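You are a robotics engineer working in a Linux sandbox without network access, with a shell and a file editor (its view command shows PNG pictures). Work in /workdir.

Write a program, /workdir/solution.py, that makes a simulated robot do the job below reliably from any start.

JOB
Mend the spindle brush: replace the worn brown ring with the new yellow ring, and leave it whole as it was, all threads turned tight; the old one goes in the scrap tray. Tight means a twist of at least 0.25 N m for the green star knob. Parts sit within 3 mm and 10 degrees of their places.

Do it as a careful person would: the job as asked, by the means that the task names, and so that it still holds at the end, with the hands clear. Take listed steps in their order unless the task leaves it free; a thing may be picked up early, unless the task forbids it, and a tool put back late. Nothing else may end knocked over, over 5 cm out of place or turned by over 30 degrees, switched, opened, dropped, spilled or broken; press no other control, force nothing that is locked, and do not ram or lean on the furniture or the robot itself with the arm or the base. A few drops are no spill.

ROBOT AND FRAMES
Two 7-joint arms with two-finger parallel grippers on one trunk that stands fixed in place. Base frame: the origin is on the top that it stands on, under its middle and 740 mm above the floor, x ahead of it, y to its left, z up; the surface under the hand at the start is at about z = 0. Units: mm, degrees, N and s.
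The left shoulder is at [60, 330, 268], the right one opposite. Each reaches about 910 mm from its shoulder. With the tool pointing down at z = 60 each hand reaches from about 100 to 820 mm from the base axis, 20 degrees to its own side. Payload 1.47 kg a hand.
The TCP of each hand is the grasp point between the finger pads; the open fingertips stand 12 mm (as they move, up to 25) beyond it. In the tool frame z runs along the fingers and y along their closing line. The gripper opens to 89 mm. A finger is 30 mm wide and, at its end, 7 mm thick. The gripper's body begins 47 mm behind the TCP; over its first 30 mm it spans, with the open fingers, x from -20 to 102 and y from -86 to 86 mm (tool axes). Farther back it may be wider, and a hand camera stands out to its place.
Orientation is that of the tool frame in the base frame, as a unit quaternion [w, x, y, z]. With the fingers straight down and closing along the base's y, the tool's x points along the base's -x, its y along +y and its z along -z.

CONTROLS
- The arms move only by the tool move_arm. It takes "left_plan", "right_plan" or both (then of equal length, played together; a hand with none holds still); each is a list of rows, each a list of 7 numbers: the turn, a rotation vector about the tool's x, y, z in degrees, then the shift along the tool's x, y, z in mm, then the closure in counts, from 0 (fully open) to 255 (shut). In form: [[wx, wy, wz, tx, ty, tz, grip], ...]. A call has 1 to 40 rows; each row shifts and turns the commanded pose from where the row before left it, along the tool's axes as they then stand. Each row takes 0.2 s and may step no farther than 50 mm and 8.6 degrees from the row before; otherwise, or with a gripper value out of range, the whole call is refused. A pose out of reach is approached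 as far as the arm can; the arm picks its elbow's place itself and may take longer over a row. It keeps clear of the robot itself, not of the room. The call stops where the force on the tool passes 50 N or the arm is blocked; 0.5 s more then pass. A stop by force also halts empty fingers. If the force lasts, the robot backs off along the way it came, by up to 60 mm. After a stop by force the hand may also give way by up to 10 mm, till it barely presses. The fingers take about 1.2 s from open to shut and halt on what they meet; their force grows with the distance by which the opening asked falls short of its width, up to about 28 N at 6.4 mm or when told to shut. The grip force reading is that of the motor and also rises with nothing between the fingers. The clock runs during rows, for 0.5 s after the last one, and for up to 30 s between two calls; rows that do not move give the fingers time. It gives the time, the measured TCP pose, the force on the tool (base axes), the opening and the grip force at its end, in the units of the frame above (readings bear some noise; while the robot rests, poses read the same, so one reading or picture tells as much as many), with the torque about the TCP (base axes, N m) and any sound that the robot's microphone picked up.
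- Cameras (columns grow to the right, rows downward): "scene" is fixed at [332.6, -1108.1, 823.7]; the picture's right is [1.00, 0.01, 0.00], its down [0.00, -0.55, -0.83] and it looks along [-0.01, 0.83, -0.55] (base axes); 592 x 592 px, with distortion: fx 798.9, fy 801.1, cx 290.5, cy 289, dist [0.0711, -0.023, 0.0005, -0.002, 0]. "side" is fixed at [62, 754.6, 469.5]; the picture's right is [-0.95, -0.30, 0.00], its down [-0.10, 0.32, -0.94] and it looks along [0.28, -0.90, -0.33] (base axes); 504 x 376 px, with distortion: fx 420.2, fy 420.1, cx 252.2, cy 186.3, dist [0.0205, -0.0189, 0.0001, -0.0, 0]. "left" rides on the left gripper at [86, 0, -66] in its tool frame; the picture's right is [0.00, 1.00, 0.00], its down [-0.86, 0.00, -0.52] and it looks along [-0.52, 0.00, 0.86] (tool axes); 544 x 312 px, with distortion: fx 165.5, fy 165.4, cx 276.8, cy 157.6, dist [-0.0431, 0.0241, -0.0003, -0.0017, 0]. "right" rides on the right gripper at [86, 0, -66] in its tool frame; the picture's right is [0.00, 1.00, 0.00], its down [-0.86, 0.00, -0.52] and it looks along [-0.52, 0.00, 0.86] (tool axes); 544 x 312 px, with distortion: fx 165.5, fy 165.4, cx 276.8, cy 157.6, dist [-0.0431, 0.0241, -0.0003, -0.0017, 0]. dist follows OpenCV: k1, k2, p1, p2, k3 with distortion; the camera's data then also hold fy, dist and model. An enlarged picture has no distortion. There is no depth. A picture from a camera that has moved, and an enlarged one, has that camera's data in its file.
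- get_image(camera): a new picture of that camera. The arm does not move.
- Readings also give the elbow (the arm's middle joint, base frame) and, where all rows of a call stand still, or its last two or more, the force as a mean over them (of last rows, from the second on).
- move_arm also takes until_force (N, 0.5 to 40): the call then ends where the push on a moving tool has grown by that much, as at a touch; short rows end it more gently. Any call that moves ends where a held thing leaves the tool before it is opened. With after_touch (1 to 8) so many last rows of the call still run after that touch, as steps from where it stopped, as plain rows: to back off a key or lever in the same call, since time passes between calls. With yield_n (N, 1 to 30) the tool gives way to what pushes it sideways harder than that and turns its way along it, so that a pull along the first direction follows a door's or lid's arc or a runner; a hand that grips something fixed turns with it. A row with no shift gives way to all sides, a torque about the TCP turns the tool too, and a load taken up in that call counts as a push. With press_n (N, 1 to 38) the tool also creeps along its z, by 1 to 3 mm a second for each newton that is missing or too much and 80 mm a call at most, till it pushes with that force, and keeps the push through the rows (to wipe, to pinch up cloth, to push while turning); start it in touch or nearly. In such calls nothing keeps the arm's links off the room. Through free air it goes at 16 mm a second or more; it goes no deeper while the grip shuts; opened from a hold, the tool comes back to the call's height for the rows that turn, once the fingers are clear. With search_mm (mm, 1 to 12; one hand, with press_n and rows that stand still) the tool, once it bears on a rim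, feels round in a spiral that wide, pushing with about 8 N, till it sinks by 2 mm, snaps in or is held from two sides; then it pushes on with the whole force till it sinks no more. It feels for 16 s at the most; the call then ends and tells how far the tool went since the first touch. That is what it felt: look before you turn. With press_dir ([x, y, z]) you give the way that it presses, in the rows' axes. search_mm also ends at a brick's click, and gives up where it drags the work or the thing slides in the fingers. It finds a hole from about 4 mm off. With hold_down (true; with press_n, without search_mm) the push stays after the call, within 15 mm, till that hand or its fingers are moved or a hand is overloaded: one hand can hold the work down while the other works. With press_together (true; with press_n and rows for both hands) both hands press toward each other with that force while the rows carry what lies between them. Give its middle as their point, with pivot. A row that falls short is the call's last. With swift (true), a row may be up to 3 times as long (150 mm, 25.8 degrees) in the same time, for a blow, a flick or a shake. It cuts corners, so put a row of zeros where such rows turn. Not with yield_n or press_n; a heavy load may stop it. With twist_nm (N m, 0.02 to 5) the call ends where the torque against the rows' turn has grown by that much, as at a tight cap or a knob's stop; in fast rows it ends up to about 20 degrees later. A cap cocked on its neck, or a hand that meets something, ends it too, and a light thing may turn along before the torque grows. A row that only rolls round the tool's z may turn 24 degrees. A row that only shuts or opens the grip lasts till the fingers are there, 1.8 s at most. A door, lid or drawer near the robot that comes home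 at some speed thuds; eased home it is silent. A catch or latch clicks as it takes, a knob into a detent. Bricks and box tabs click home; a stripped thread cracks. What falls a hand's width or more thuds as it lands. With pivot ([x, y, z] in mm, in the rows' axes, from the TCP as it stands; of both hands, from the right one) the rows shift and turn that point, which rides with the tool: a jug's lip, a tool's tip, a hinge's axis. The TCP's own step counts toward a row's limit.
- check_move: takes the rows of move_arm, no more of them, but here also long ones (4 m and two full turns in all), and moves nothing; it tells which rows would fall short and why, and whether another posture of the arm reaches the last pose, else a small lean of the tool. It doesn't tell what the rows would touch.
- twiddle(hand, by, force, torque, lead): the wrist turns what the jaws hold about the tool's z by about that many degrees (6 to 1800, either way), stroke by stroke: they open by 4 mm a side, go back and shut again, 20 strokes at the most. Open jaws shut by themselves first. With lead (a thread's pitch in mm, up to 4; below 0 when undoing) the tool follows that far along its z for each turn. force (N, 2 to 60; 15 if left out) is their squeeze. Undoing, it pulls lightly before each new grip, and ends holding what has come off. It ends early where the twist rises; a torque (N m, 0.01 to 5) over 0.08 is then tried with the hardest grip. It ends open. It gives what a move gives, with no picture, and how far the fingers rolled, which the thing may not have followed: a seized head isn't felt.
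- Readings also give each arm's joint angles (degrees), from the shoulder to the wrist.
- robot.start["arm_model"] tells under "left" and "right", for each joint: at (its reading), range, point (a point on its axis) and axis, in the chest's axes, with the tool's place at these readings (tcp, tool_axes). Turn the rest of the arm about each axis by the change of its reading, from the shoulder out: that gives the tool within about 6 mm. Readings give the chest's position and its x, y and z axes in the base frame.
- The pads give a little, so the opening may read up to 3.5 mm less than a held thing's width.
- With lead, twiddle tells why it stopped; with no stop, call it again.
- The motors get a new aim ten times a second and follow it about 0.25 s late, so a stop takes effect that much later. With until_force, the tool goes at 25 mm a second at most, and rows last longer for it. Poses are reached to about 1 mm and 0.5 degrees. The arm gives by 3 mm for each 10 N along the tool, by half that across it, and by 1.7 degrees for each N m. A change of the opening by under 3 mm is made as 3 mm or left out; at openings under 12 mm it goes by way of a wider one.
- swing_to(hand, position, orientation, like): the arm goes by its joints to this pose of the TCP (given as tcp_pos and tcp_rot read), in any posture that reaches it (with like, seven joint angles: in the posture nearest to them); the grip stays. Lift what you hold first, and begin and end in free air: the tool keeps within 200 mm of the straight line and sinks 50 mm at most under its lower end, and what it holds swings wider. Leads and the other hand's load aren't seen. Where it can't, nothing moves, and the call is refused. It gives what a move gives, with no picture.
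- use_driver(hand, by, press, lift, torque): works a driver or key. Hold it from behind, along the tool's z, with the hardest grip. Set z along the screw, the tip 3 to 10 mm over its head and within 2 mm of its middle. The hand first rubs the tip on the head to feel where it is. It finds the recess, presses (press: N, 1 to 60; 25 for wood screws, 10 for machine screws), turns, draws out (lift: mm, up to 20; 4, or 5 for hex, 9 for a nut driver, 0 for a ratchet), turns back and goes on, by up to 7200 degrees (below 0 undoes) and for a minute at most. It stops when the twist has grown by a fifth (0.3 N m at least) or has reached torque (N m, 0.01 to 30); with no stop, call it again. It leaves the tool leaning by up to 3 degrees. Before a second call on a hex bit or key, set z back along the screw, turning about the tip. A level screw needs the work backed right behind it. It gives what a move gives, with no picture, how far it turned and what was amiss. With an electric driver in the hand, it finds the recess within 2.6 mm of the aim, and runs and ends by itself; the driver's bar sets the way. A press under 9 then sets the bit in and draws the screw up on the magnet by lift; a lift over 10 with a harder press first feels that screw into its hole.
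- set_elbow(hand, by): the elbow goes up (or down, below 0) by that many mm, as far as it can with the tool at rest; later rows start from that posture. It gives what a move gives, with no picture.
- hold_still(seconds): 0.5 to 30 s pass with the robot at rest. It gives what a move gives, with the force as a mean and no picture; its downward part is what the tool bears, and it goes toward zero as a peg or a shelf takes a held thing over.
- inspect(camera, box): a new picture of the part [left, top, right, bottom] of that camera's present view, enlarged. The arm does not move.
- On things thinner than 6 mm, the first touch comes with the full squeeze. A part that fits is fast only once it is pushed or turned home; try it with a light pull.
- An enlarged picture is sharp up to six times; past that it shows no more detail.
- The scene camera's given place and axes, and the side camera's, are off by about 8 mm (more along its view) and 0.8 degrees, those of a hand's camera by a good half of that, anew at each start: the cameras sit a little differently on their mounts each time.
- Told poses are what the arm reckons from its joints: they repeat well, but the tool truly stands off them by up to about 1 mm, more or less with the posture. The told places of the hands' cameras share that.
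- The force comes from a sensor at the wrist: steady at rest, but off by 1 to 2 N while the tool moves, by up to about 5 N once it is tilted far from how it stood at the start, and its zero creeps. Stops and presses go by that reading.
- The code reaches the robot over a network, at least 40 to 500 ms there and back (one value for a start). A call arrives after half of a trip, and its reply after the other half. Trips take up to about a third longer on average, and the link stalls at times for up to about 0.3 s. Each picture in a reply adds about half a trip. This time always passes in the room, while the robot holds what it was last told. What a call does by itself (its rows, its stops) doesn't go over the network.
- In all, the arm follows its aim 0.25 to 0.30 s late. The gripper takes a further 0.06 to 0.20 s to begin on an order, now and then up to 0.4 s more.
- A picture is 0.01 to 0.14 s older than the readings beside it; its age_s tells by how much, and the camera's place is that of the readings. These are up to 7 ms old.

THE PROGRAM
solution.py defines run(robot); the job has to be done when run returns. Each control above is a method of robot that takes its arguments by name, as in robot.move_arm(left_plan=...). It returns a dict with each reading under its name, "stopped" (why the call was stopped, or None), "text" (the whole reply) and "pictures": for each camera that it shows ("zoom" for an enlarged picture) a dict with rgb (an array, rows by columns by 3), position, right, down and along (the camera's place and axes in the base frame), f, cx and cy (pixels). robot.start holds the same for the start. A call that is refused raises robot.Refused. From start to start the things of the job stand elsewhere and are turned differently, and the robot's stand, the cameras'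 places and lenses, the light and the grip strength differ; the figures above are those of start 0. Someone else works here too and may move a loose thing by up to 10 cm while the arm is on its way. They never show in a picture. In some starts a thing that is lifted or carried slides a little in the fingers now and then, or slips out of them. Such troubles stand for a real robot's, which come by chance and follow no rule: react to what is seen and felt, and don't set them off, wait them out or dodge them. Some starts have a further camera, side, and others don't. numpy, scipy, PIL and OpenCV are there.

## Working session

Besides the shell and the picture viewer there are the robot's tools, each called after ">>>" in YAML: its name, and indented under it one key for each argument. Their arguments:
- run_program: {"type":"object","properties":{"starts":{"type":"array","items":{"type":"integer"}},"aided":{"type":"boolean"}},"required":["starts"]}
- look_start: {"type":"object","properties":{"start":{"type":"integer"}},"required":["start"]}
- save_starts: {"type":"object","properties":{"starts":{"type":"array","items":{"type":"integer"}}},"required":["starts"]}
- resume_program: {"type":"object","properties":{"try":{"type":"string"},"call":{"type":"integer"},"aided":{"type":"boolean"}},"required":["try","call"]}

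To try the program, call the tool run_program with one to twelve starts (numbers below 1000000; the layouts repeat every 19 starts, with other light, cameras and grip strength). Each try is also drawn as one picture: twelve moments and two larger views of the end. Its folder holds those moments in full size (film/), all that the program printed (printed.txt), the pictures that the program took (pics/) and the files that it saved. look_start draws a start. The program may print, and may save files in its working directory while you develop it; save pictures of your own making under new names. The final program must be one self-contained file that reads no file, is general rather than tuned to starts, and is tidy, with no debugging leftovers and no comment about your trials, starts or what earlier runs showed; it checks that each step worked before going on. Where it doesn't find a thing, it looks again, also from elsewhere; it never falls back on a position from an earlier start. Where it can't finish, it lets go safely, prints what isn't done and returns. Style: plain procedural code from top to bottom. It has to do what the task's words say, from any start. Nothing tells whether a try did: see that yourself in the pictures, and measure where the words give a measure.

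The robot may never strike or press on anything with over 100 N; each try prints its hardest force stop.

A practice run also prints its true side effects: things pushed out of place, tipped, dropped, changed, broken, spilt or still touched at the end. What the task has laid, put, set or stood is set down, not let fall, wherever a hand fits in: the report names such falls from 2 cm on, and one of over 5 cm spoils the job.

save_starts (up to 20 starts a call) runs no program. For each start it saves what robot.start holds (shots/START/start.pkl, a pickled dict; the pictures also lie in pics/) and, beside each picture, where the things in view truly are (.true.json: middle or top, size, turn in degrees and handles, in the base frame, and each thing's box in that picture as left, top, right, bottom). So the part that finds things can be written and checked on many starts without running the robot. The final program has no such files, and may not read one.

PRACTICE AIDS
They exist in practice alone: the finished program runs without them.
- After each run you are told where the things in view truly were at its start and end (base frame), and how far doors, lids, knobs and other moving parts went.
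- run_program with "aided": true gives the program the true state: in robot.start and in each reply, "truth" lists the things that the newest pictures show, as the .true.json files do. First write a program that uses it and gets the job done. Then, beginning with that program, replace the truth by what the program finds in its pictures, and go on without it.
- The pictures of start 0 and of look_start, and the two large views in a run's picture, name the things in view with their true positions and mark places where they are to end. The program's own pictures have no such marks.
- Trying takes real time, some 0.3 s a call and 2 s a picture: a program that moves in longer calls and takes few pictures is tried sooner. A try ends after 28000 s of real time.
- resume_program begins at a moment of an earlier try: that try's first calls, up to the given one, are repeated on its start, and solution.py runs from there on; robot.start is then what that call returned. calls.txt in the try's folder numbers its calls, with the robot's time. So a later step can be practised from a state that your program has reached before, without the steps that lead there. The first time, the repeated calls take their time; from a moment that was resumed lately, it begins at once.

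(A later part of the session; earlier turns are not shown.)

View /tmp/m0.png

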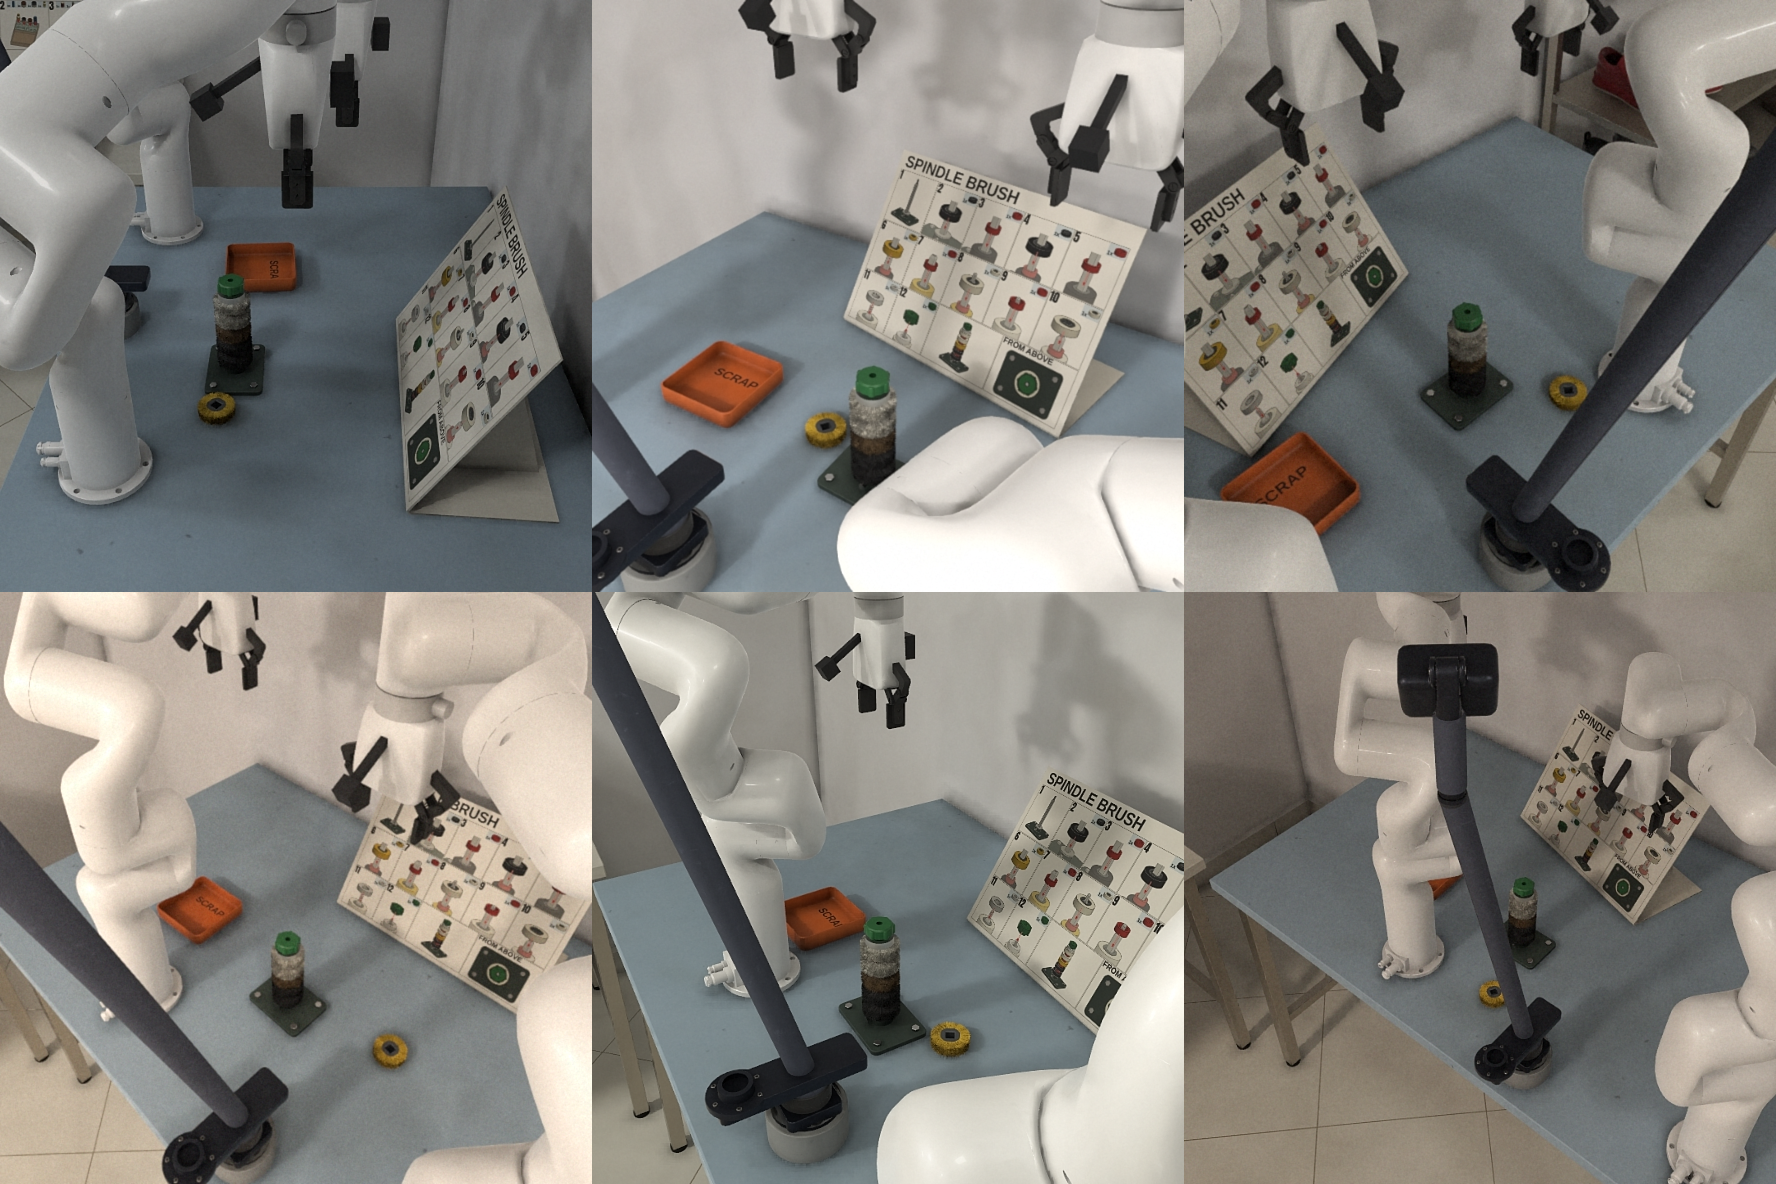

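View /tmp/m6.png

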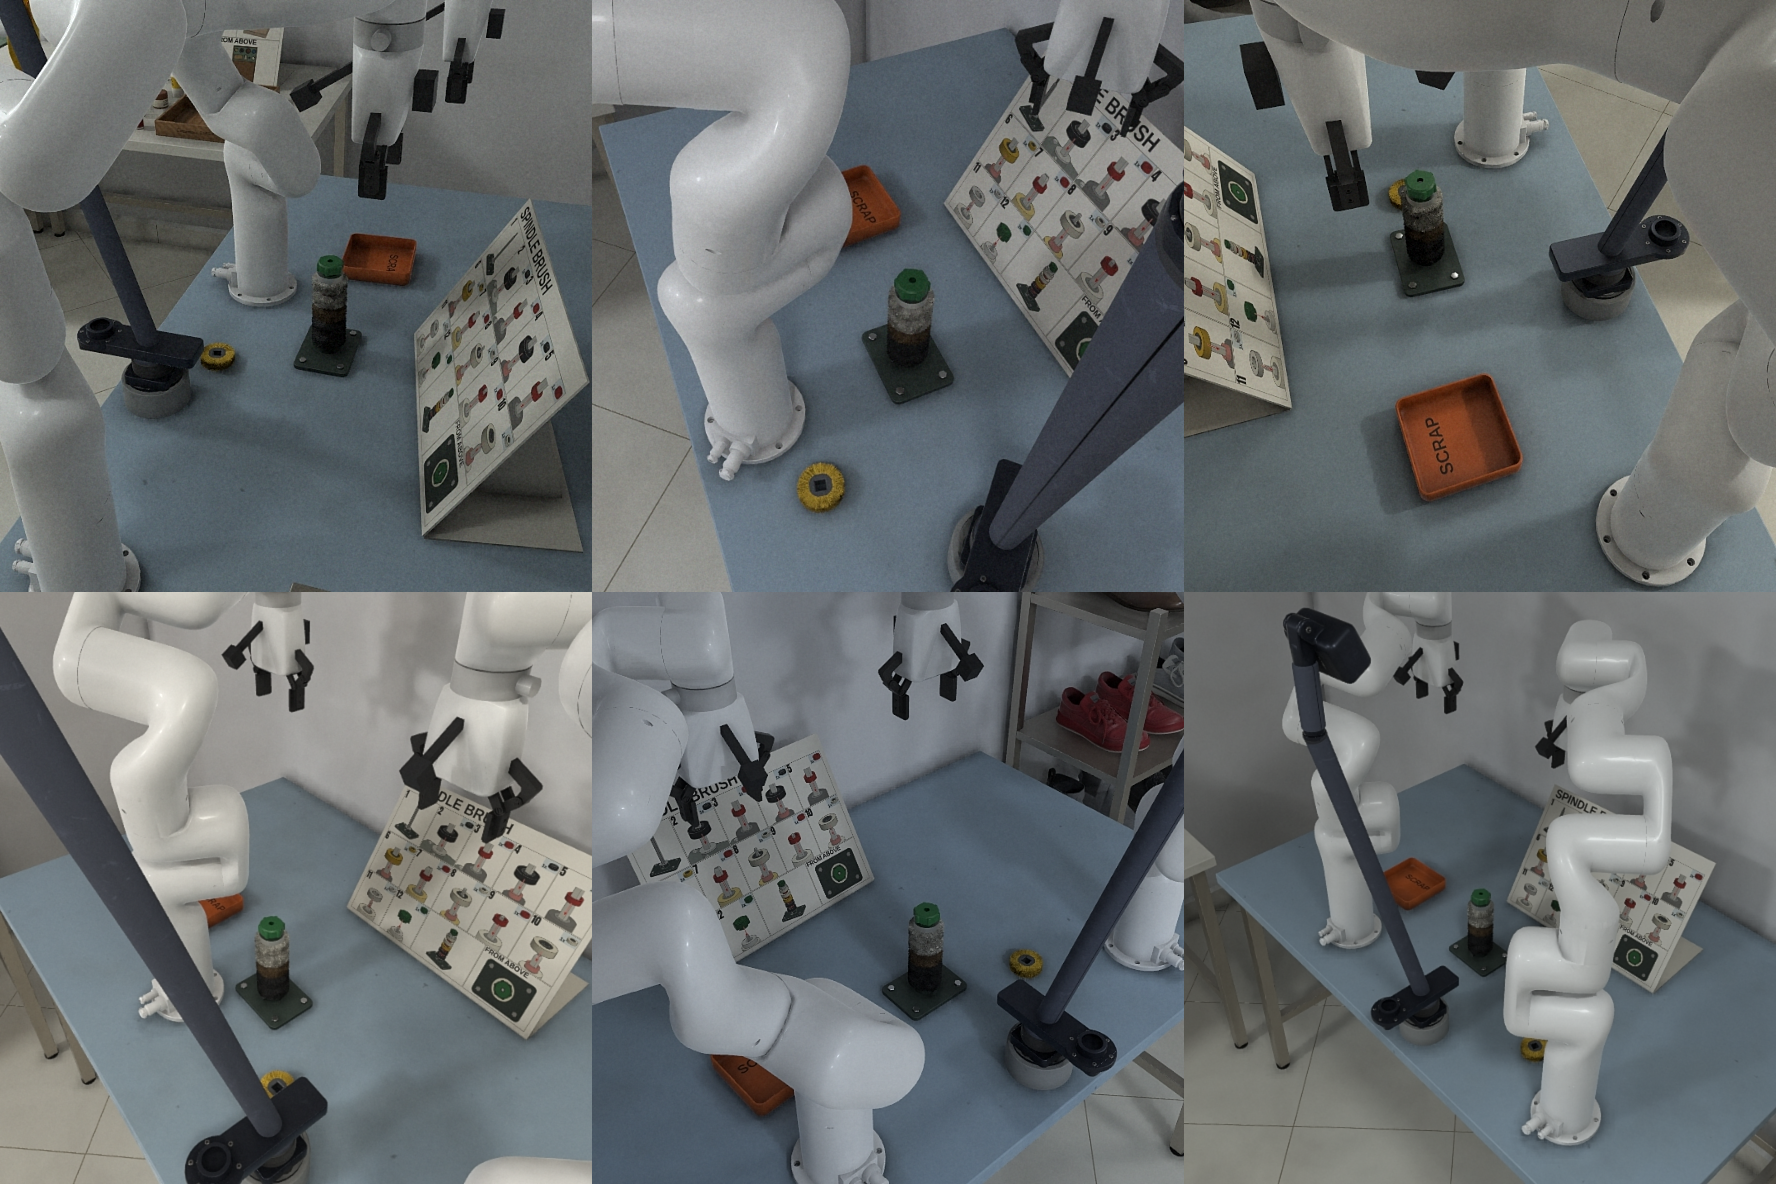

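View /tmp/m12.png

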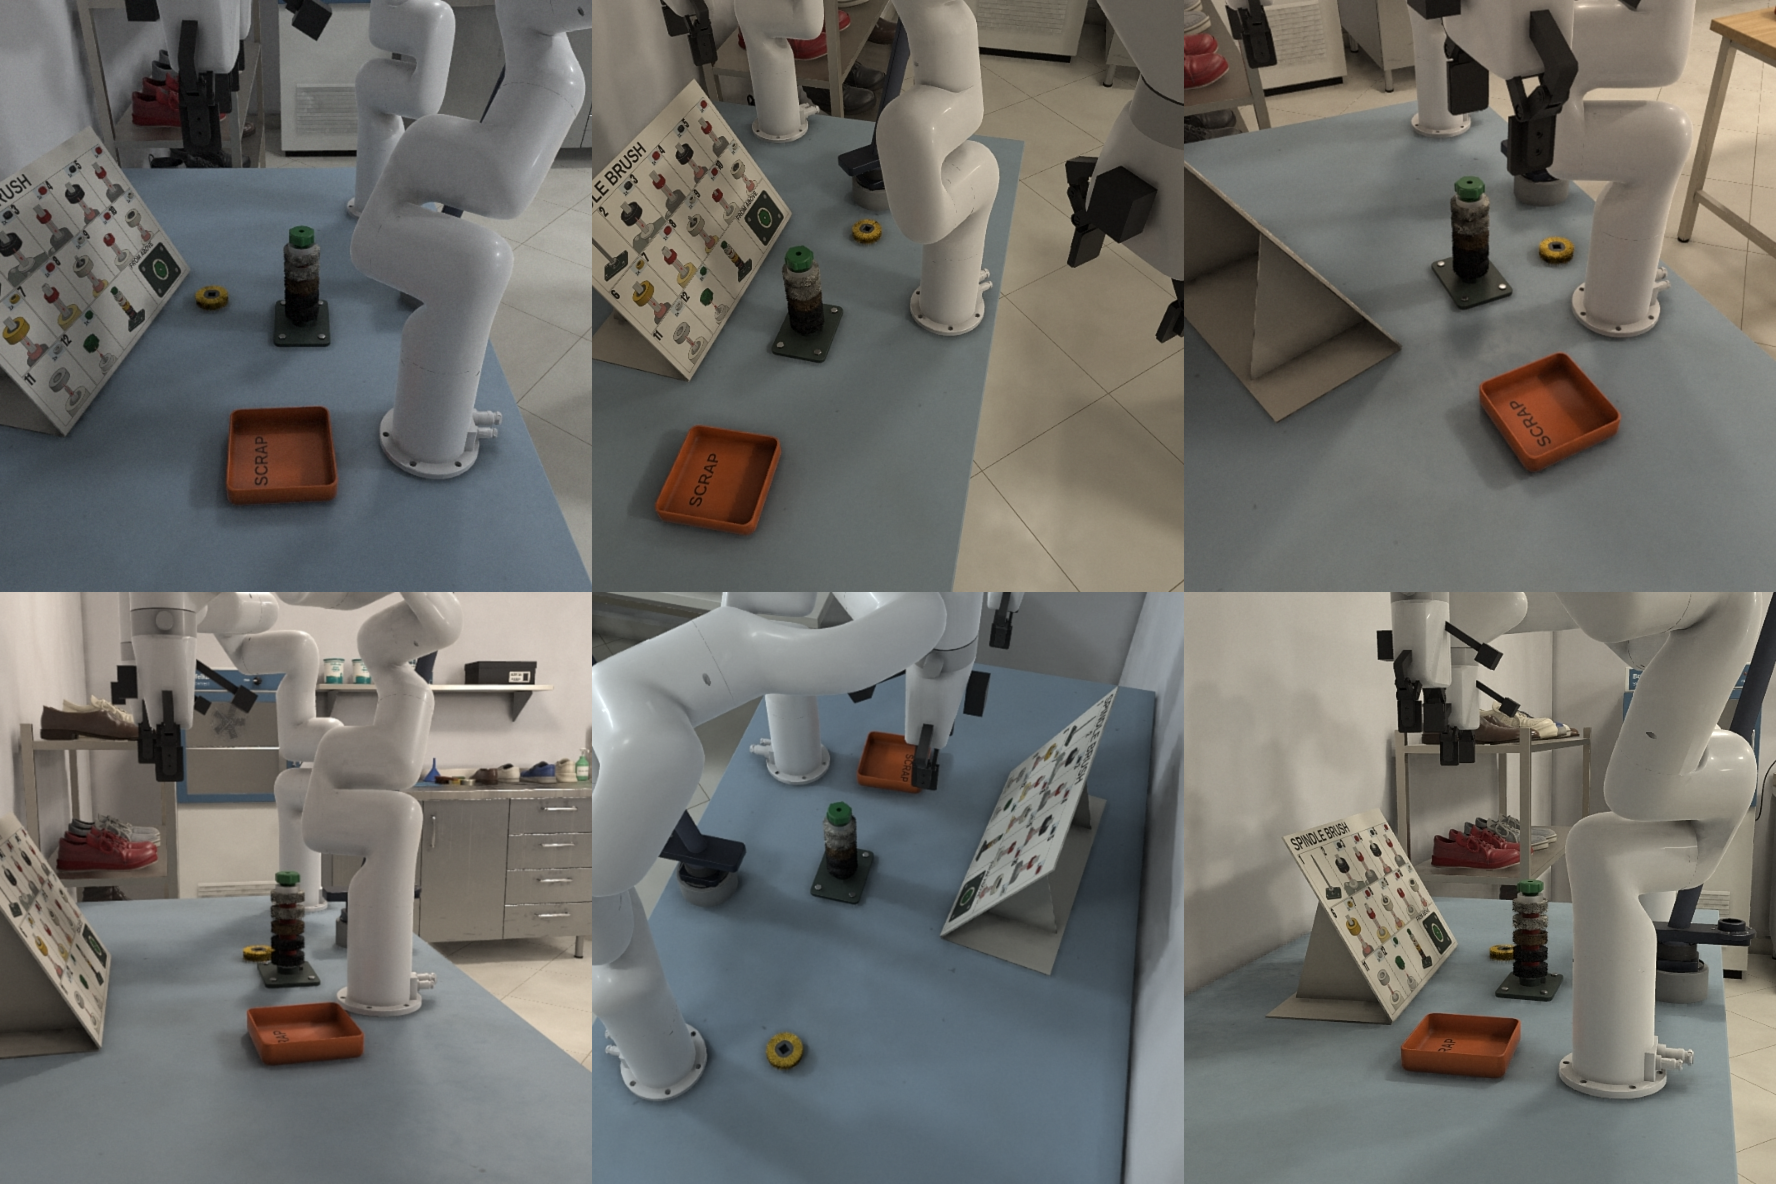

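```bash
mkdir -p /workdir/dev; cd /workdir; cat > dev/lib0.py <<'E'
import numpy as np, cv2, time, pickle
from scipy.spatial.transform import Rotation as Rot
S={}
def pose(h):
    r=S['r']; q=r[h+'_tcp_rot']
    return np.array(r[h+'_tcp_pos'],float), Rot.from_quat([q[1],q[2],q[3],q[0]]).as_matrix()
def ori(az,tilt=0):
    # az: heading in which the camera looks; tilt leans the fingers toward that heading
    return Rot.from_euler('z',az,degrees=True).as_matrix()@Rot.from_euler('y',-tilt,degrees=True).as_matrix()@np.diag([-1.,1,-1])
def rows(p0,R0,p1,R1,g,step=45,turn=8):
    rv=Rot.from_matrix(R0.T@R1).as_rotvec()
    n=int(max(1,np.ceil(np.linalg.norm(p1-p0)/step),np.ceil(np.degrees(np.linalg.norm(rv))/turn)))
    out=[];R=R0
    for i in range(n):
        out.append([*np.degrees(rv/n),*(R.T@(p1-p0)/n),g]); R=R@Rot.from_rotvec(rv/n).as_matrix()
    return [[float(x) for x in r] for r in out]
def call(name,**k):
    t=time.time()
    r=getattr(S['robot'],name)(**k)
    if 'left_tcp_pos' in r: S['r']=r
    return r
def show(h,tag=''):
    r=S['r']; print(tag,'t',r['clock'],r[h+'_tcp_pos'],r[h+'_tcp_rot'],'F',r[h+'_force'],'M',r[h+'_moment'],'w',r[h+'_width'],r[h+'_finger_force'],'J',r[h+'_joint angles'],r.get('stopped'),list(r.get('pictures',{})))
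def go(h,p,R=None,g=None,step=45,turn=8,**k):
    p0,R0=pose(h)
    if R is None:R=R0
    if g is None:g=S.get('g'+h,0)
    S['g'+h]=g
    rr=rows(p0,R0,np.array(p,float),R,g,step,turn)
    for i in range(0,len(rr),40):
        r=call('move_arm',**{h+'_plan':rr[i:i+40]},**k)
        if r['stopped']:break
    show(h,'go %s'%np.round(p,1))
    return r
def grip(h,g):
    S['g'+h]=g
    r=call('move_arm',**{h+'_plan':[[0,0,0,0,0,0,g]]}); show(h,'grip %d'%g); return r
def proj(c,P):
    d=np.array(P,float)-c['position']; v=np.array([d@c['right'],d@c['down'],d@c['along']])
    return np.array([c['cx']+c['f']*v[0]/v[2],c['cy']+c['f']*v[1]/v[2]]),v[2]
def zoom(cam,P,size):
    c=call('get_image',camera=cam)['pictures'][cam]
    u,z=proj(c,P); s=size*c['f']/z/2
    H,W=c['rgb'].shape[:2]
    box=[int(max(0,u[0]-s)),int(max(0,u[1]-s)),int(min(W,u[0]+s)),int(min(H,u[1]+s))]
    r=call('inspect',camera=cam,box=box); z=r['pictures']['zoom']
    print('zoom',box,z['rgb'].shape,{k:v for k,v in z.items() if k!='rgb'})
    return z
def truth(name):
    return [t for t in S['robot'].start['truth'] if t['name']==name]
E
cat > dev/e1.py <<'E'
def run(robot):
    S['robot']=robot; S['r']=robot.start
    print(str(robot.start['truth'])[:600]); print([a for a in dir(robot) if not a.startswith('__')])
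    h='left'
    t=time.time(); r=go(h,[300,-120,400],ori(0,40)); print(time.time()-t); print(r['text'])
    t=time.time();zoom(h,[574,-201,133],450); print(time.time()-t)
    zoom(h,[574,-301,133],250)
    zoom(h,[574,-101,133],250)
    go(h,[223,-120,230],ori(0,0))
    zoom(h,[223,-120,174],90)
    go(h,[290,-120,230],ori(0,0))
    zoom(h,[223,-120,174],90)
    go(h,[290,-216,230],ori(0,0))
    zoom(h,[201,-216,16],90)
    r=call('check_move',left_plan=[[0,0,0,0,0,100,0],[0,0,0,0,-600,0,0]]); print(r)
E
cat dev/lib0.py dev/e1.py > solution.py
```

```text
(no output)
```

>>> run_program:
  starts: [0]
  aided: true

```text
start 0: the program ran to its end; ended at 14 s after 17 calls; force stops 0; side effects: none; picture: runs/002_start0/film.png
truly, at the start (base frame, mm): black ring middle [223.0, -120.0, 32.0], turned -90.0 degrees; black ring middle [223.0, -120.0, 58.0], turned -90.0 degrees; yellow ring middle [201.0, -216.0, 8.0], turned -39.0 degrees; red spacer middle [223.0, -120.0, 97.0], turned -90.0 degrees; white ring middle [223.0, -120.0, 110.0], turned -90.0 degrees; red spacer middle [223.0, -120.0, 123.0], turned -90.0 degrees; white ring middle [223.0, -120.0, 136.0], turned -90.0 degrees; silver flange middle [223.0, -120.0, 149.0], turned -90.0 degrees; green star knob middle [223.0, -120.0, 164.0], turned -90.0 degrees; worn brown ring middle [223.0, -120.0, 84.0], turned -90.0 degrees; brush scrap top [250.0, 165.0, 4.0], turned -87.0 degrees; leaflet middle [574.0, -201.0, 133.0], turned -94.0 degrees; scrap tray middle [250.0, 165.0, 15.0], turned -87.0 degrees
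truly, at the end (base frame, mm): black ring middle [223.0, -120.0, 32.0], turned -90.0 degrees; black ring middle [223.0, -120.0, 58.0], turned -90.0 degrees; yellow ring middle [201.0, -216.0, 8.0], turned -39.0 degrees; red spacer middle [223.0, -120.0, 97.0], turned -90.0 degrees; white ring middle [223.0, -120.0, 110.0], turned -90.0 degrees; red spacer middle [223.0, -120.0, 123.0], turned -90.0 degrees; white ring middle [223.0, -120.0, 136.0], turned -90.0 degrees; silver flange middle [223.0, -120.0, 149.0], turned -90.0 degrees; green star knob middle [223.0, -120.0, 164.0], turned -90.0 degrees; worn brown ring middle [223.0, -120.0, 84.0], turned -90.0 degrees; brush scrap top [250.0, 165.0, 4.0], turned -87.0 degrees; leaflet middle [574.0, -201.0, 133.0], turned -94.0 degrees; scrap tray middle [250.0, 165.0, 15.0], turned -87.0 degrees
.3, -0.1] M [0.06, 0.02, 0.0] w 88.9 0.1 J [52.9, 25.1, 18.2, 84.7, -7.8, 71.5, -108.0] None []
zoom [246, 24, 308, 87] (314, 544, 3) {'position': array([ 203.6, -216.2,  296. ]), 'right': array([-0.0016,  1.    , -0.0037]), 'down': array([0.8571, 0.0032, 0.515 ]), 'along': array([ 0.515 , -0.0024, -0.8571]), 'f': 797.8, 'cx': 269.7, 'cy': 656.5, 'age_s': 0.018}
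{'stopped': None, 'text': 'left hand would fall short: row 2 (row 2: the arm is stretched; short by 468.0 mm and 0.0 degrees; no clear posture reaches the last pose from here)', 'left hand would fall short': 'row 2 (row 2: the arm is stretched; short by 468.0 mm and 0.0 degrees; no clear posture reaches the last pose from here)', 'truth': [{'name': 'black ring', 'centre': [223.0, -120.0, 32.0], 'size': [55.0, 55.0, 16.0], 'yaw': -90.0, 'tilt': 0, 'foot_top_z': [24.0, 40.0]}, {'name': 'black ring', 'centre': [223.0, -120.0, 58.0], 'size': [55.0, 55.0, 16.0], 'yaw': -90.0, 'tilt': 0, 'foot_top_z': [50.0, 66.0]}, {'name': 'yellow ring', 'centre': [201.0, -216.0, 8.0], 'size': [55.0, 55.0, 16.0], 'yaw': -39.0, 'tilt': 0, 'foot_top_z': [0.0, 16.0]}, {'name': 'red spacer', 'centre': [223.0, -120.0, 97.0], 'size': [28.0, 28.0, 10.0], 'yaw': -90.0, 'tilt': 0, 'foot_top_z': [92.0, 102.0]}, {'name': 'white ring', 'centre': [223.0, -120.0, 110.0], 'size': [55.0, 55.0, 16.0], 'yaw': -90.0, 'tilt': 0, 'foot_top_z': [102.0, 118.0]}, {'name': 'red spacer', 'centre': [223.0, -120.0, 123.0], 'size': [28.0, 28.0, 10.0], 'yaw': -90.0, 'tilt': 0, 'foot_top_z': [118.0, 128.0]}, {'name': 'white ring', 'centre': [223.0, -120.0, 136.0], 'size': [55.0, 55.0, 16.0], 'yaw': -90.0, 'tilt': 0, 'foot_top_z': [128.0, 144.0]}, {'name': 'silver flange', 'centre': [223.0, -120.0, 149.0], 'size': [40.0, 40.0, 10.0], 'yaw': -90.0, 'tilt': 0, 'foot_top_z': [144.0, 154.0]}, {'name': 'green star knob', 'centre': [223.0, -120.0, 164.0], 'size': [43.0, 38.0, 20.0], 'yaw': -90.0, 'tilt': 0, 'foot_top_z': [154.0, 174.0]}, {'name': 'worn brown ring', 'centre': [223.0, -120.0, 84.0], 'size': [55.0, 55.0, 16.0], 'yaw': -90.0, 'tilt': 0, 'foot_top_z': [76.0, 92.0]}, {'name': 'brush scrap', 'top': [250.0, 165.0, 4.0],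 'size': [124.0, 124.0], 'yaw': -87.0}, {'name': 'leaflet', 'centre': [574.0, -201.0, 133.0], 'size': [420.0, 193.0, 265.0], 'yaw': -94.0, 'tilt': 0, 'foot_top_z': [0.0, 265.0]}, {'name': 'scrap tray', 'centre': [250.0, 165.0, 15.0], 'size': [130.0, 130.0, 30.0], 'yaw': -87.0, 'tilt': 0, 'foot_top_z': [0.0, 30.0]}], 'pictures': {}}
```

```bash
cd /workdir/runs/002_start0; ls . pics film; cat calls.txt; cut -c1-600 printed.txt
```

```text
.:
calls.txt
film
film.png
pics
printed.txt
solution.py

film:
00_0s.png
01_0s.png
02_5s.png
03_5s.png
04_5s.png
05_5s.png
06_10s.png
07_10s.png
08_10s.png
09_10s.png
10_14s.png
11_14s.png

pics:
000_left.json
000_left.png
000_right.json
000_right.png
000_scene.json
000_scene.png
000_side.json
000_side.png
002_left.json
002_left.png
003_zoom.json
003_zoom.png
004_left.json
004_left.png
005_zoom.json
005_zoom.png
006_left.json
006_left.png
007_zoom.json
007_zoom.png
010_left.json
010_left.png
011_zoom.json
011_zoom.png
013_left.json
013_left.png
015_zoom.json
015_zoom.png
017_left.json
017_left.png
018_zoom.json
018_zoom.png
1 1.8 s move_arm
2 2.2 s get_image
3 2.8 s inspect
4 3.3 s get_image
5 3.9 s inspect
6 4.5 s get_image
7 5.0 s inspect
8 7.3 s move_arm
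9 7.7 s get_image
10 8.2 s inspect
11 9.7 s move_arm
12 10.1 s get_image
13 10.7 s inspect
14 12.3 s move_arm
15 12.7 s get_image
16 13.3 s inspect
17 13.9 s check_move
[{'name': 'black ring', 'centre': [223.0, -120.0, 32.0], 'size': [55.0, 55.0, 16.0], 'yaw': -90.0, 'tilt': 0, 'foot_top_z': [24.0, 40.0]}, {'name': 'black ring', 'centre': [223.0, -120.0, 58.0], 'size': [55.0, 55.0, 16.0], 'yaw': -90.0, 'tilt': 0, 'foot_top_z': [50.0, 66.0]}, {'name': 'yellow ring', 'centre': [201.0, -216.0, 8.0], 'size': [55.0, 55.0, 16.0], 'yaw': -39.0, 'tilt': 0, 'foot_top_z': [0.0, 16.0]}, {'name': 'red spacer', 'centre': [223.0, -120.0, 97.0], 'size': [28.0, 28.0, 10.0], 'yaw': -90.0, 'tilt': 0, 'foot_top_z': [92.0, 102.0]}, {'name': 'white ring', 'centre': [223.0, -120.0
['Refused', '_answer', '_n', 'start']
go [ 300 -120  400] t 1.8 [299.5, -120.2, 400.4] [0.342, -0.001, 0.94, 0.0] F [0.0, -0.1, -0.3] M [0.02, -0.01, 0.0] w 88.9 0.0 J [53.8, -4.4, 23.3, 103.2, -38.7, 74.5, -94.2] None []
1.5250930786132812
clock: 1.8
left_tcp_pos: [299.5, -120.2, 400.4]
left_tcp_rot: [0.342, -0.001, 0.94, 0.0]
left_force: [0.0, -0.1, -0.3]
left_moment: [0.02, -0.01, 0.0]
left_width: 88.9
left_finger_force: 0.0
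left_joint angles: [53.8, -4.4, 23.3, 103.2, -38.7, 74.5, -94.2]
left_elbow: [58.0, 297.1, 563.9]
right_tcp_pos: [325.1, -329.2, 445.5]
right_tcp_rot: [0.001, 0.001, 1.0, -0.001]
right_force: [0.1, 0.1, -0.2]
right_moment: [-0.01, 0.0, 0.0]
right_width: 88.9
right_finger_force: 0.0
right_joint angles: [80.0, -54.9, -32.6, 108.7, -30.1, 117.9, -135.2]
right_elbow: [51.2, -546.1, 473.0]
left joints allow a turn about the tool's z of: [80.0, -270.0]
chest position: [-0.1, -0.1, 268.0]
chest axes: [[1.0, 0.0, 0.0], [0.0, 1.0, 0.0], [0.0, 0.0, 1.0]]
zoom [163, 28, 330, 194] (314, 544, 3) {'position': array([ 190.8, -120.6,  395.8]), 'right': array([-0.0011,  1.    , -0.0011]), 'down': array([0.3243, 0.0014, 0.9459]), 'along': array([ 9.459e-01,  7.000e-04, -3.244e-01]), 'f': 306.8, 'cx': 328.3, 'cy': 244.9, 'age_s': 0.027}
1.9576489925384521
zoom [163, 65, 256, 157] (314, 544, 3) {'position': array([ 190.8, -120.6,  395.7]), 'right': array([-1.1e-03,  1.0e+00, -9.0e-04]), 'down': array([0.3245, 0.0012, 0.9459]), 'along': array([ 9.459e-01,  7.000e-04, -3.245e-01]), 'f': 554.5, 'cx': 500.2, 'cy': 315.5, 'age_s': 0.037}
zoom [237, 65, 330, 157] (314, 544, 3) {'position': array([ 190.8, -120.6,  395.7]), 'right': array([-1.1e-03,  1.0e+00, -9.0e-04]), 'down': array([0.3245, 0.0012, 0.9459]), 'along': array([ 9.459e-01,  7.000e-04, -3.245e-01]), 'f': 555.2, 'cx': 248.4, 'cy': 315.5, 'age_s': 0.047}
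go [ 223 -120  230] t 7.3 [223.4, -119.6, 230.2] [0.001, 0.0, 1.0, 0.001] F [0.0, 0.1, 0.0] M [0.01, 0.01, 0.01] w 88.9 0.0 J [51.1, 1.8, 19.2, 114.6, -0.8, 63.8, -109.4] None []
zoom [226, 118, 326, 218] (314, 544, 3) {'position': array([ 137.4, -120.3,  296.3]), 'right': array([3.0e-04, 1.0e+00, 1.3e-03]), 'down': array([ 0.8551, -0.0009,  0.5185]), 'along': array([ 0.5185,  0.001 , -0.8551]), 'f': 514.0, 'cx': 274.1, 'cy': 123.8, 'age_s': 0.036}
go [ 290 -120  230] t 9.7 [290.3, -120.4, 229.8] [0.0, 0.002, 1.0, 0.001] F [0.2, -0.4, 0.2] M [0.06, 0.03, 0.0] w 88.9 0.0 J [47.3, 7.2, 16.4, 108.4, -2.3, 64.9, -115.6] None []
zoom [211, 24, 342, 155] (314, 544, 3) {'position': array([ 203.5, -120.2,  295.8]), 'right': array([5.0e-04, 1.0e+00, 1.1e-03]), 'down': array([ 0.8553, -0.001 ,  0.5181]), 'along': array([ 5.181e-01,  7.000e-04, -8.553e-01]), 'f': 387.8, 'cx': 271.7, 'cy': 319.5, 'age_s': 0.027}
go [ 290 -216  230] t 12.3 [290.3, -216.2, 229.9] [-0.002, -0.001, 1.0, 0.0] F [0.2, -0.3, -0.1] M [0.06, 0.02, 0.0] w 88.9 0.1 J [52.9, 25.1, 18.2, 84.7, -7.8, 71.5, -108.0] None []
zoom [246, 24, 308, 87] (314, 544, 3) {'position': array([ 203.6, -216.2,  296. ]), 'right': array([-0.0016,  1.    , -0.0037]), 'down': array([0.8571, 0.0032, 0.515 ]), 'along': array([ 0.515 , -0.0024, -0.8571]), 'f': 797.8, 'cx': 269.7, 'cy': 656.5, 'age_s': 0.018}
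{'stopped': None, 'text': 'left hand would fall short: row 2 (row 2: the arm is stretched; short by 468.0 mm and 0.0 degrees; no clear posture reaches the last pose from here)', 'left hand would fall short': 'row 2 (row 2: the arm is stretched; short by 468.0 mm and 0.0 degrees; no clear posture reaches the last pose from here)', 'truth': [{'name': 'black ring', 'centre': [223.0, -120.0, 32.0], 'size': [55.0, 55.0, 16.0], 'yaw': -90.0, 'tilt': 0, 'foot_top_z': [24.0, 40.0]}, {'name': 'black ring', 'centre': [223.0, -120.0, 58.0], 'size': [55.0, 55.0, 16.0], 'yaw': -90.0, 'tilt': 0, 'foot_top_z
```

```bash
cd /workdir; cat > dev/mont.py <<'E'
import sys
from PIL import Image, ImageDraw
out=sys.argv[1]; cols=int(sys.argv[2]); sc=float(sys.argv[3]); fs=sys.argv[4:]
ims=[Image.open(f).convert('RGB') for f in fs]
ims=[i.resize((int(i.width*sc),int(i.height*sc)),Image.LANCZOS) for i in ims]
w=max(i.width for i in ims);h=max(i.height for i in ims)
W=Image.new('RGB',(w*cols,h*((len(ims)+cols-1)//cols)))
for j,im in enumerate(ims):
    ImageDraw.Draw(im).text((3,3),'/'.join(fs[j].split('/')[-1:]),fill=(255,255,0))
    W.paste(im,((j%cols)*w,(j//cols)*h))
W.save(out)
E
python3 dev/mont.py /tmp/a.png 2 1.6 runs/002_start0/pics/*zoom.png
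```

```text
(no output)
```

View /tmp/a.png

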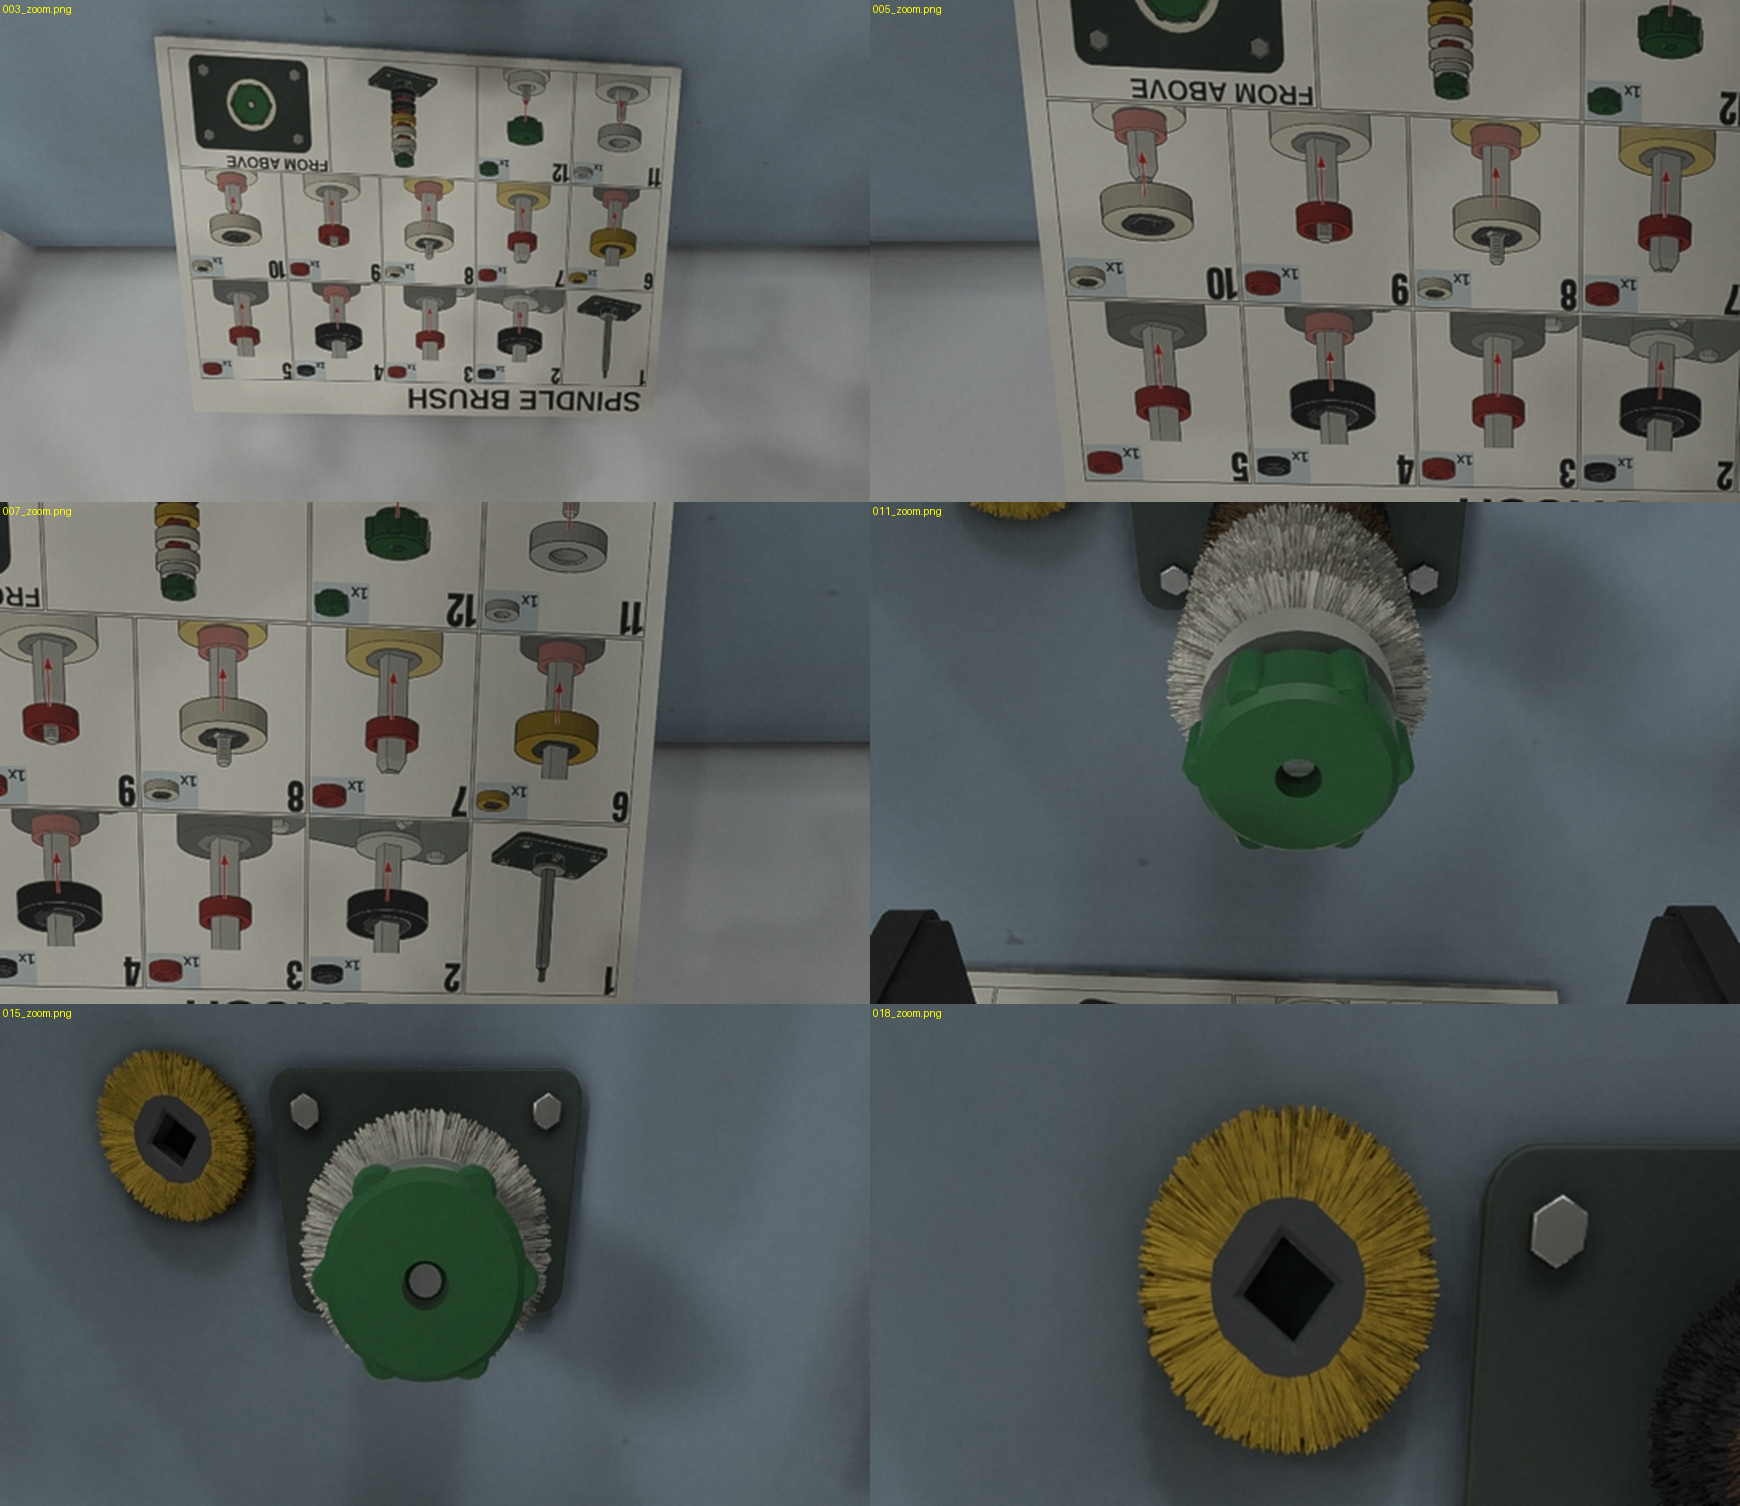

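```bash
cd /workdir; cat > dev/e2.py <<'E'
def tr(names):
    for t in S['r'].get('truth',[]):
        if any(n in t['name'] for n in names): print('   T',t['name'],t.get('centre'),t['yaw'],t.get('tilt'))
def run(robot):
    S['robot']=robot; S['r']=robot.start
    h='left'
    go(h,[223,-120,240],ori(0,0))
    go(h,[223,-120,181],ori(0,0),g=90)
    go(h,[223,-120,181],ori(0,0),g=90)
    r=grip(h,255)
    zoom(h,[223,-120,164],120); tr(['knob'])
    for i in range(8):
        r=call('twiddle',hand=h,by=-360,force=30,lead=-1.25); print(r['text']); 
        call('get_image',camera='scene'); tr(['knob'])
        if 'off' in r['text']: break
E
cat dev/lib0.py dev/e2.py > solution.py
```

```text
(no output)
```

>>> run_program:
  starts: [0]
  aided: true

```text
start 0: the program ran to its end; ended at 235 s after 20 calls; force stops 0; side effects: brush knob is still touched; picture: runs/003_start0/film.png
truly, at the start (base frame, mm): black ring middle [223.0, -120.0, 32.0], turned -90.0 degrees; black ring middle [223.0, -120.0, 58.0], turned -90.0 degrees; yellow ring middle [201.0, -216.0, 8.0], turned -39.0 degrees; red spacer middle [223.0, -120.0, 97.0], turned -90.0 degrees; white ring middle [223.0, -120.0, 110.0], turned -90.0 degrees; red spacer middle [223.0, -120.0, 123.0], turned -90.0 degrees; white ring middle [223.0, -120.0, 136.0], turned -90.0 degrees; silver flange middle [223.0, -120.0, 149.0], turned -90.0 degrees; green star knob middle [223.0, -120.0, 164.0], turned -90.0 degrees; worn brown ring middle [223.0, -120.0, 84.0], turned -90.0 degrees; brush scrap top [250.0, 165.0, 4.0], turned -87.0 degrees; leaflet middle [574.0, -201.0, 133.0], turned -94.0 degrees; scrap tray middle [250.0, 165.0, 15.0], turned -87.0 degrees
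truly, at the end (base frame, mm): black ring middle [223.0, -120.0, 32.0], turned -90.0 degrees; black ring middle [223.0, -120.0, 58.0], turned -90.0 degrees; yellow ring middle [201.0, -216.0, 8.0], turned -39.0 degrees; red spacer middle [223.0, -120.0, 96.0], turned -90.0 degrees; white ring middle [223.0, -120.0, 109.0], turned -90.0 degrees; red spacer middle [223.0, -120.0, 122.0], turned -90.0 degrees; white ring middle [223.0, -120.0, 135.0], turned -90.0 degrees; silver flange middle [223.0, -120.0, 148.0], turned -90.0 degrees; green star knob middle [223.0, -120.0, 177.0], turned 169.0 degrees; worn brown ring middle [223.0, -120.0, 84.0], turned -90.0 degrees; brush scrap top [250.0, 165.0, 4.0], turned -87.0 degrees; scrap tray middle [250.0, 165.0, 15.0], turned -87.0 degrees; leaflet middle [574.0, -201.0, 133.0], turned -94.0 degrees
ck: 177.8
left_tcp_pos: [223.5, -120.0, 188.0]
left_tcp_rot: [0.008, 1.0, -0.002, 0.002]
left_force: [0.0, 0.1, -0.1]
left_mean force: [-0.02, -0.03, -0.06]
left_moment: [0.0, 0.0, 0.01]
left_width: 63.7
left_finger_force: 0.1
left_joint angles: [40.0, 4.1, 30.5, 119.8, -2.3, 55.8, 71.6]
left_elbow: [92.9, 267.0, 557.2]
right_tcp_pos: [325.1, -329.2, 445.5]
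right_tcp_rot: [0.001, 0.001, 1.0, 0.0]
right_force: [-0.4, -0.1, 0.2]
right_mean force: [-0.4, -0.17, 0.26]
right_moment: [0.02, -0.07, 0.0]
right_width: 88.9
right_finger_force: 0.0
right_joint angles: [80.0, -54.9, -32.6, 108.7, -30.0, 117.8, -135.2]
right_elbow: [51.2, -546.1, 473.0]
chest position: [-0.1, -0.1, 268.0]
chest axes: [[1.0, 0.0, 0.0], [0.0, 1.0, 0.0], [0.0, 0.0, 1.0]]
fingers rolled: -360.0
strokes: 3
   T green star knob [223.0, -120.0, 170.0] -91.0 0
clock: 214.0
left_tcp_pos: [223.7, -120.3, 189.4]
left_tcp_rot: [0.003, 1.0, -0.001, 0.004]
left_force: [-0.1, 0.0, 0.0]
left_mean force: [-0.13, -0.08, -0.04]
left_moment: [0.01, -0.02, -0.01]
left_width: 63.7
left_finger_force: 0.1
left_joint angles: [39.6, 4.3, 31.1, 119.3, -2.9, 56.5, 72.1]
left_elbow: [93.9, 266.9, 557.1]
right_tcp_pos: [325.1, -329.2, 445.5]
right_tcp_rot: [0.001, 0.001, 1.0, 0.0]
right_force: [-0.2, -0.3, 0.3]
right_mean force: [-0.32, -0.15, 0.32]
right_moment: [0.05, -0.03, 0.01]
right_width: 88.9
right_finger_force: 0.0
right_joint angles: [80.0, -54.9, -32.6, 108.7, -30.0, 117.8, -135.3]
right_elbow: [51.2, -546.1, 473.0]
chest position: [-0.1, -0.1, 268.0]
chest axes: [[1.0, 0.0, 0.0], [0.0, 1.0, 0.0], [0.0, 0.0, 1.0]]
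fingers rolled: -360.0
strokes: 3
   T green star knob [223.0, -120.0, 171.0] -91.0 0
clock: 233.9
left_tcp_pos: [222.7, -120.2, 195.8]
left_tcp_rot: [0.003, 0.766, 0.643, 0.002]
left_force: [0.1, -0.2, 0.0]
left_moment: [0.04, 0.0, -0.01]
left_width: 42.8
left_finger_force: 27.2
left_joint angles: [42.4, 3.9, 28.5, 118.5, -2.5, 57.9, 152.1]
left_elbow: [92.1, 267.0, 557.1]
right_tcp_pos: [325.1, -329.2, 445.5]
right_tcp_rot: [0.001, 0.001, 1.0, 0.0]
right_force: [-0.3, 0.1, 0.3]
right_moment: [-0.01, -0.06, 0.01]
right_width: 88.9
right_finger_force: 0.1
right_joint angles: [80.0, -54.9, -32.6, 108.7, -30.0, 117.8, -135.3]
right_elbow: [51.2, -546.1, 473.0]
chest position: [-0.1, -0.1, 268.0]
chest axes: [[1.0, 0.0, 0.0], [0.0, 1.0, 0.0], [0.0, 0.0, 1.0]]
fingers rolled: -260.0
strokes: 2
stopped: it has come off its thread and is still held
   T green star knob [223.0, -120.0, 178.0] 169.0 1
```

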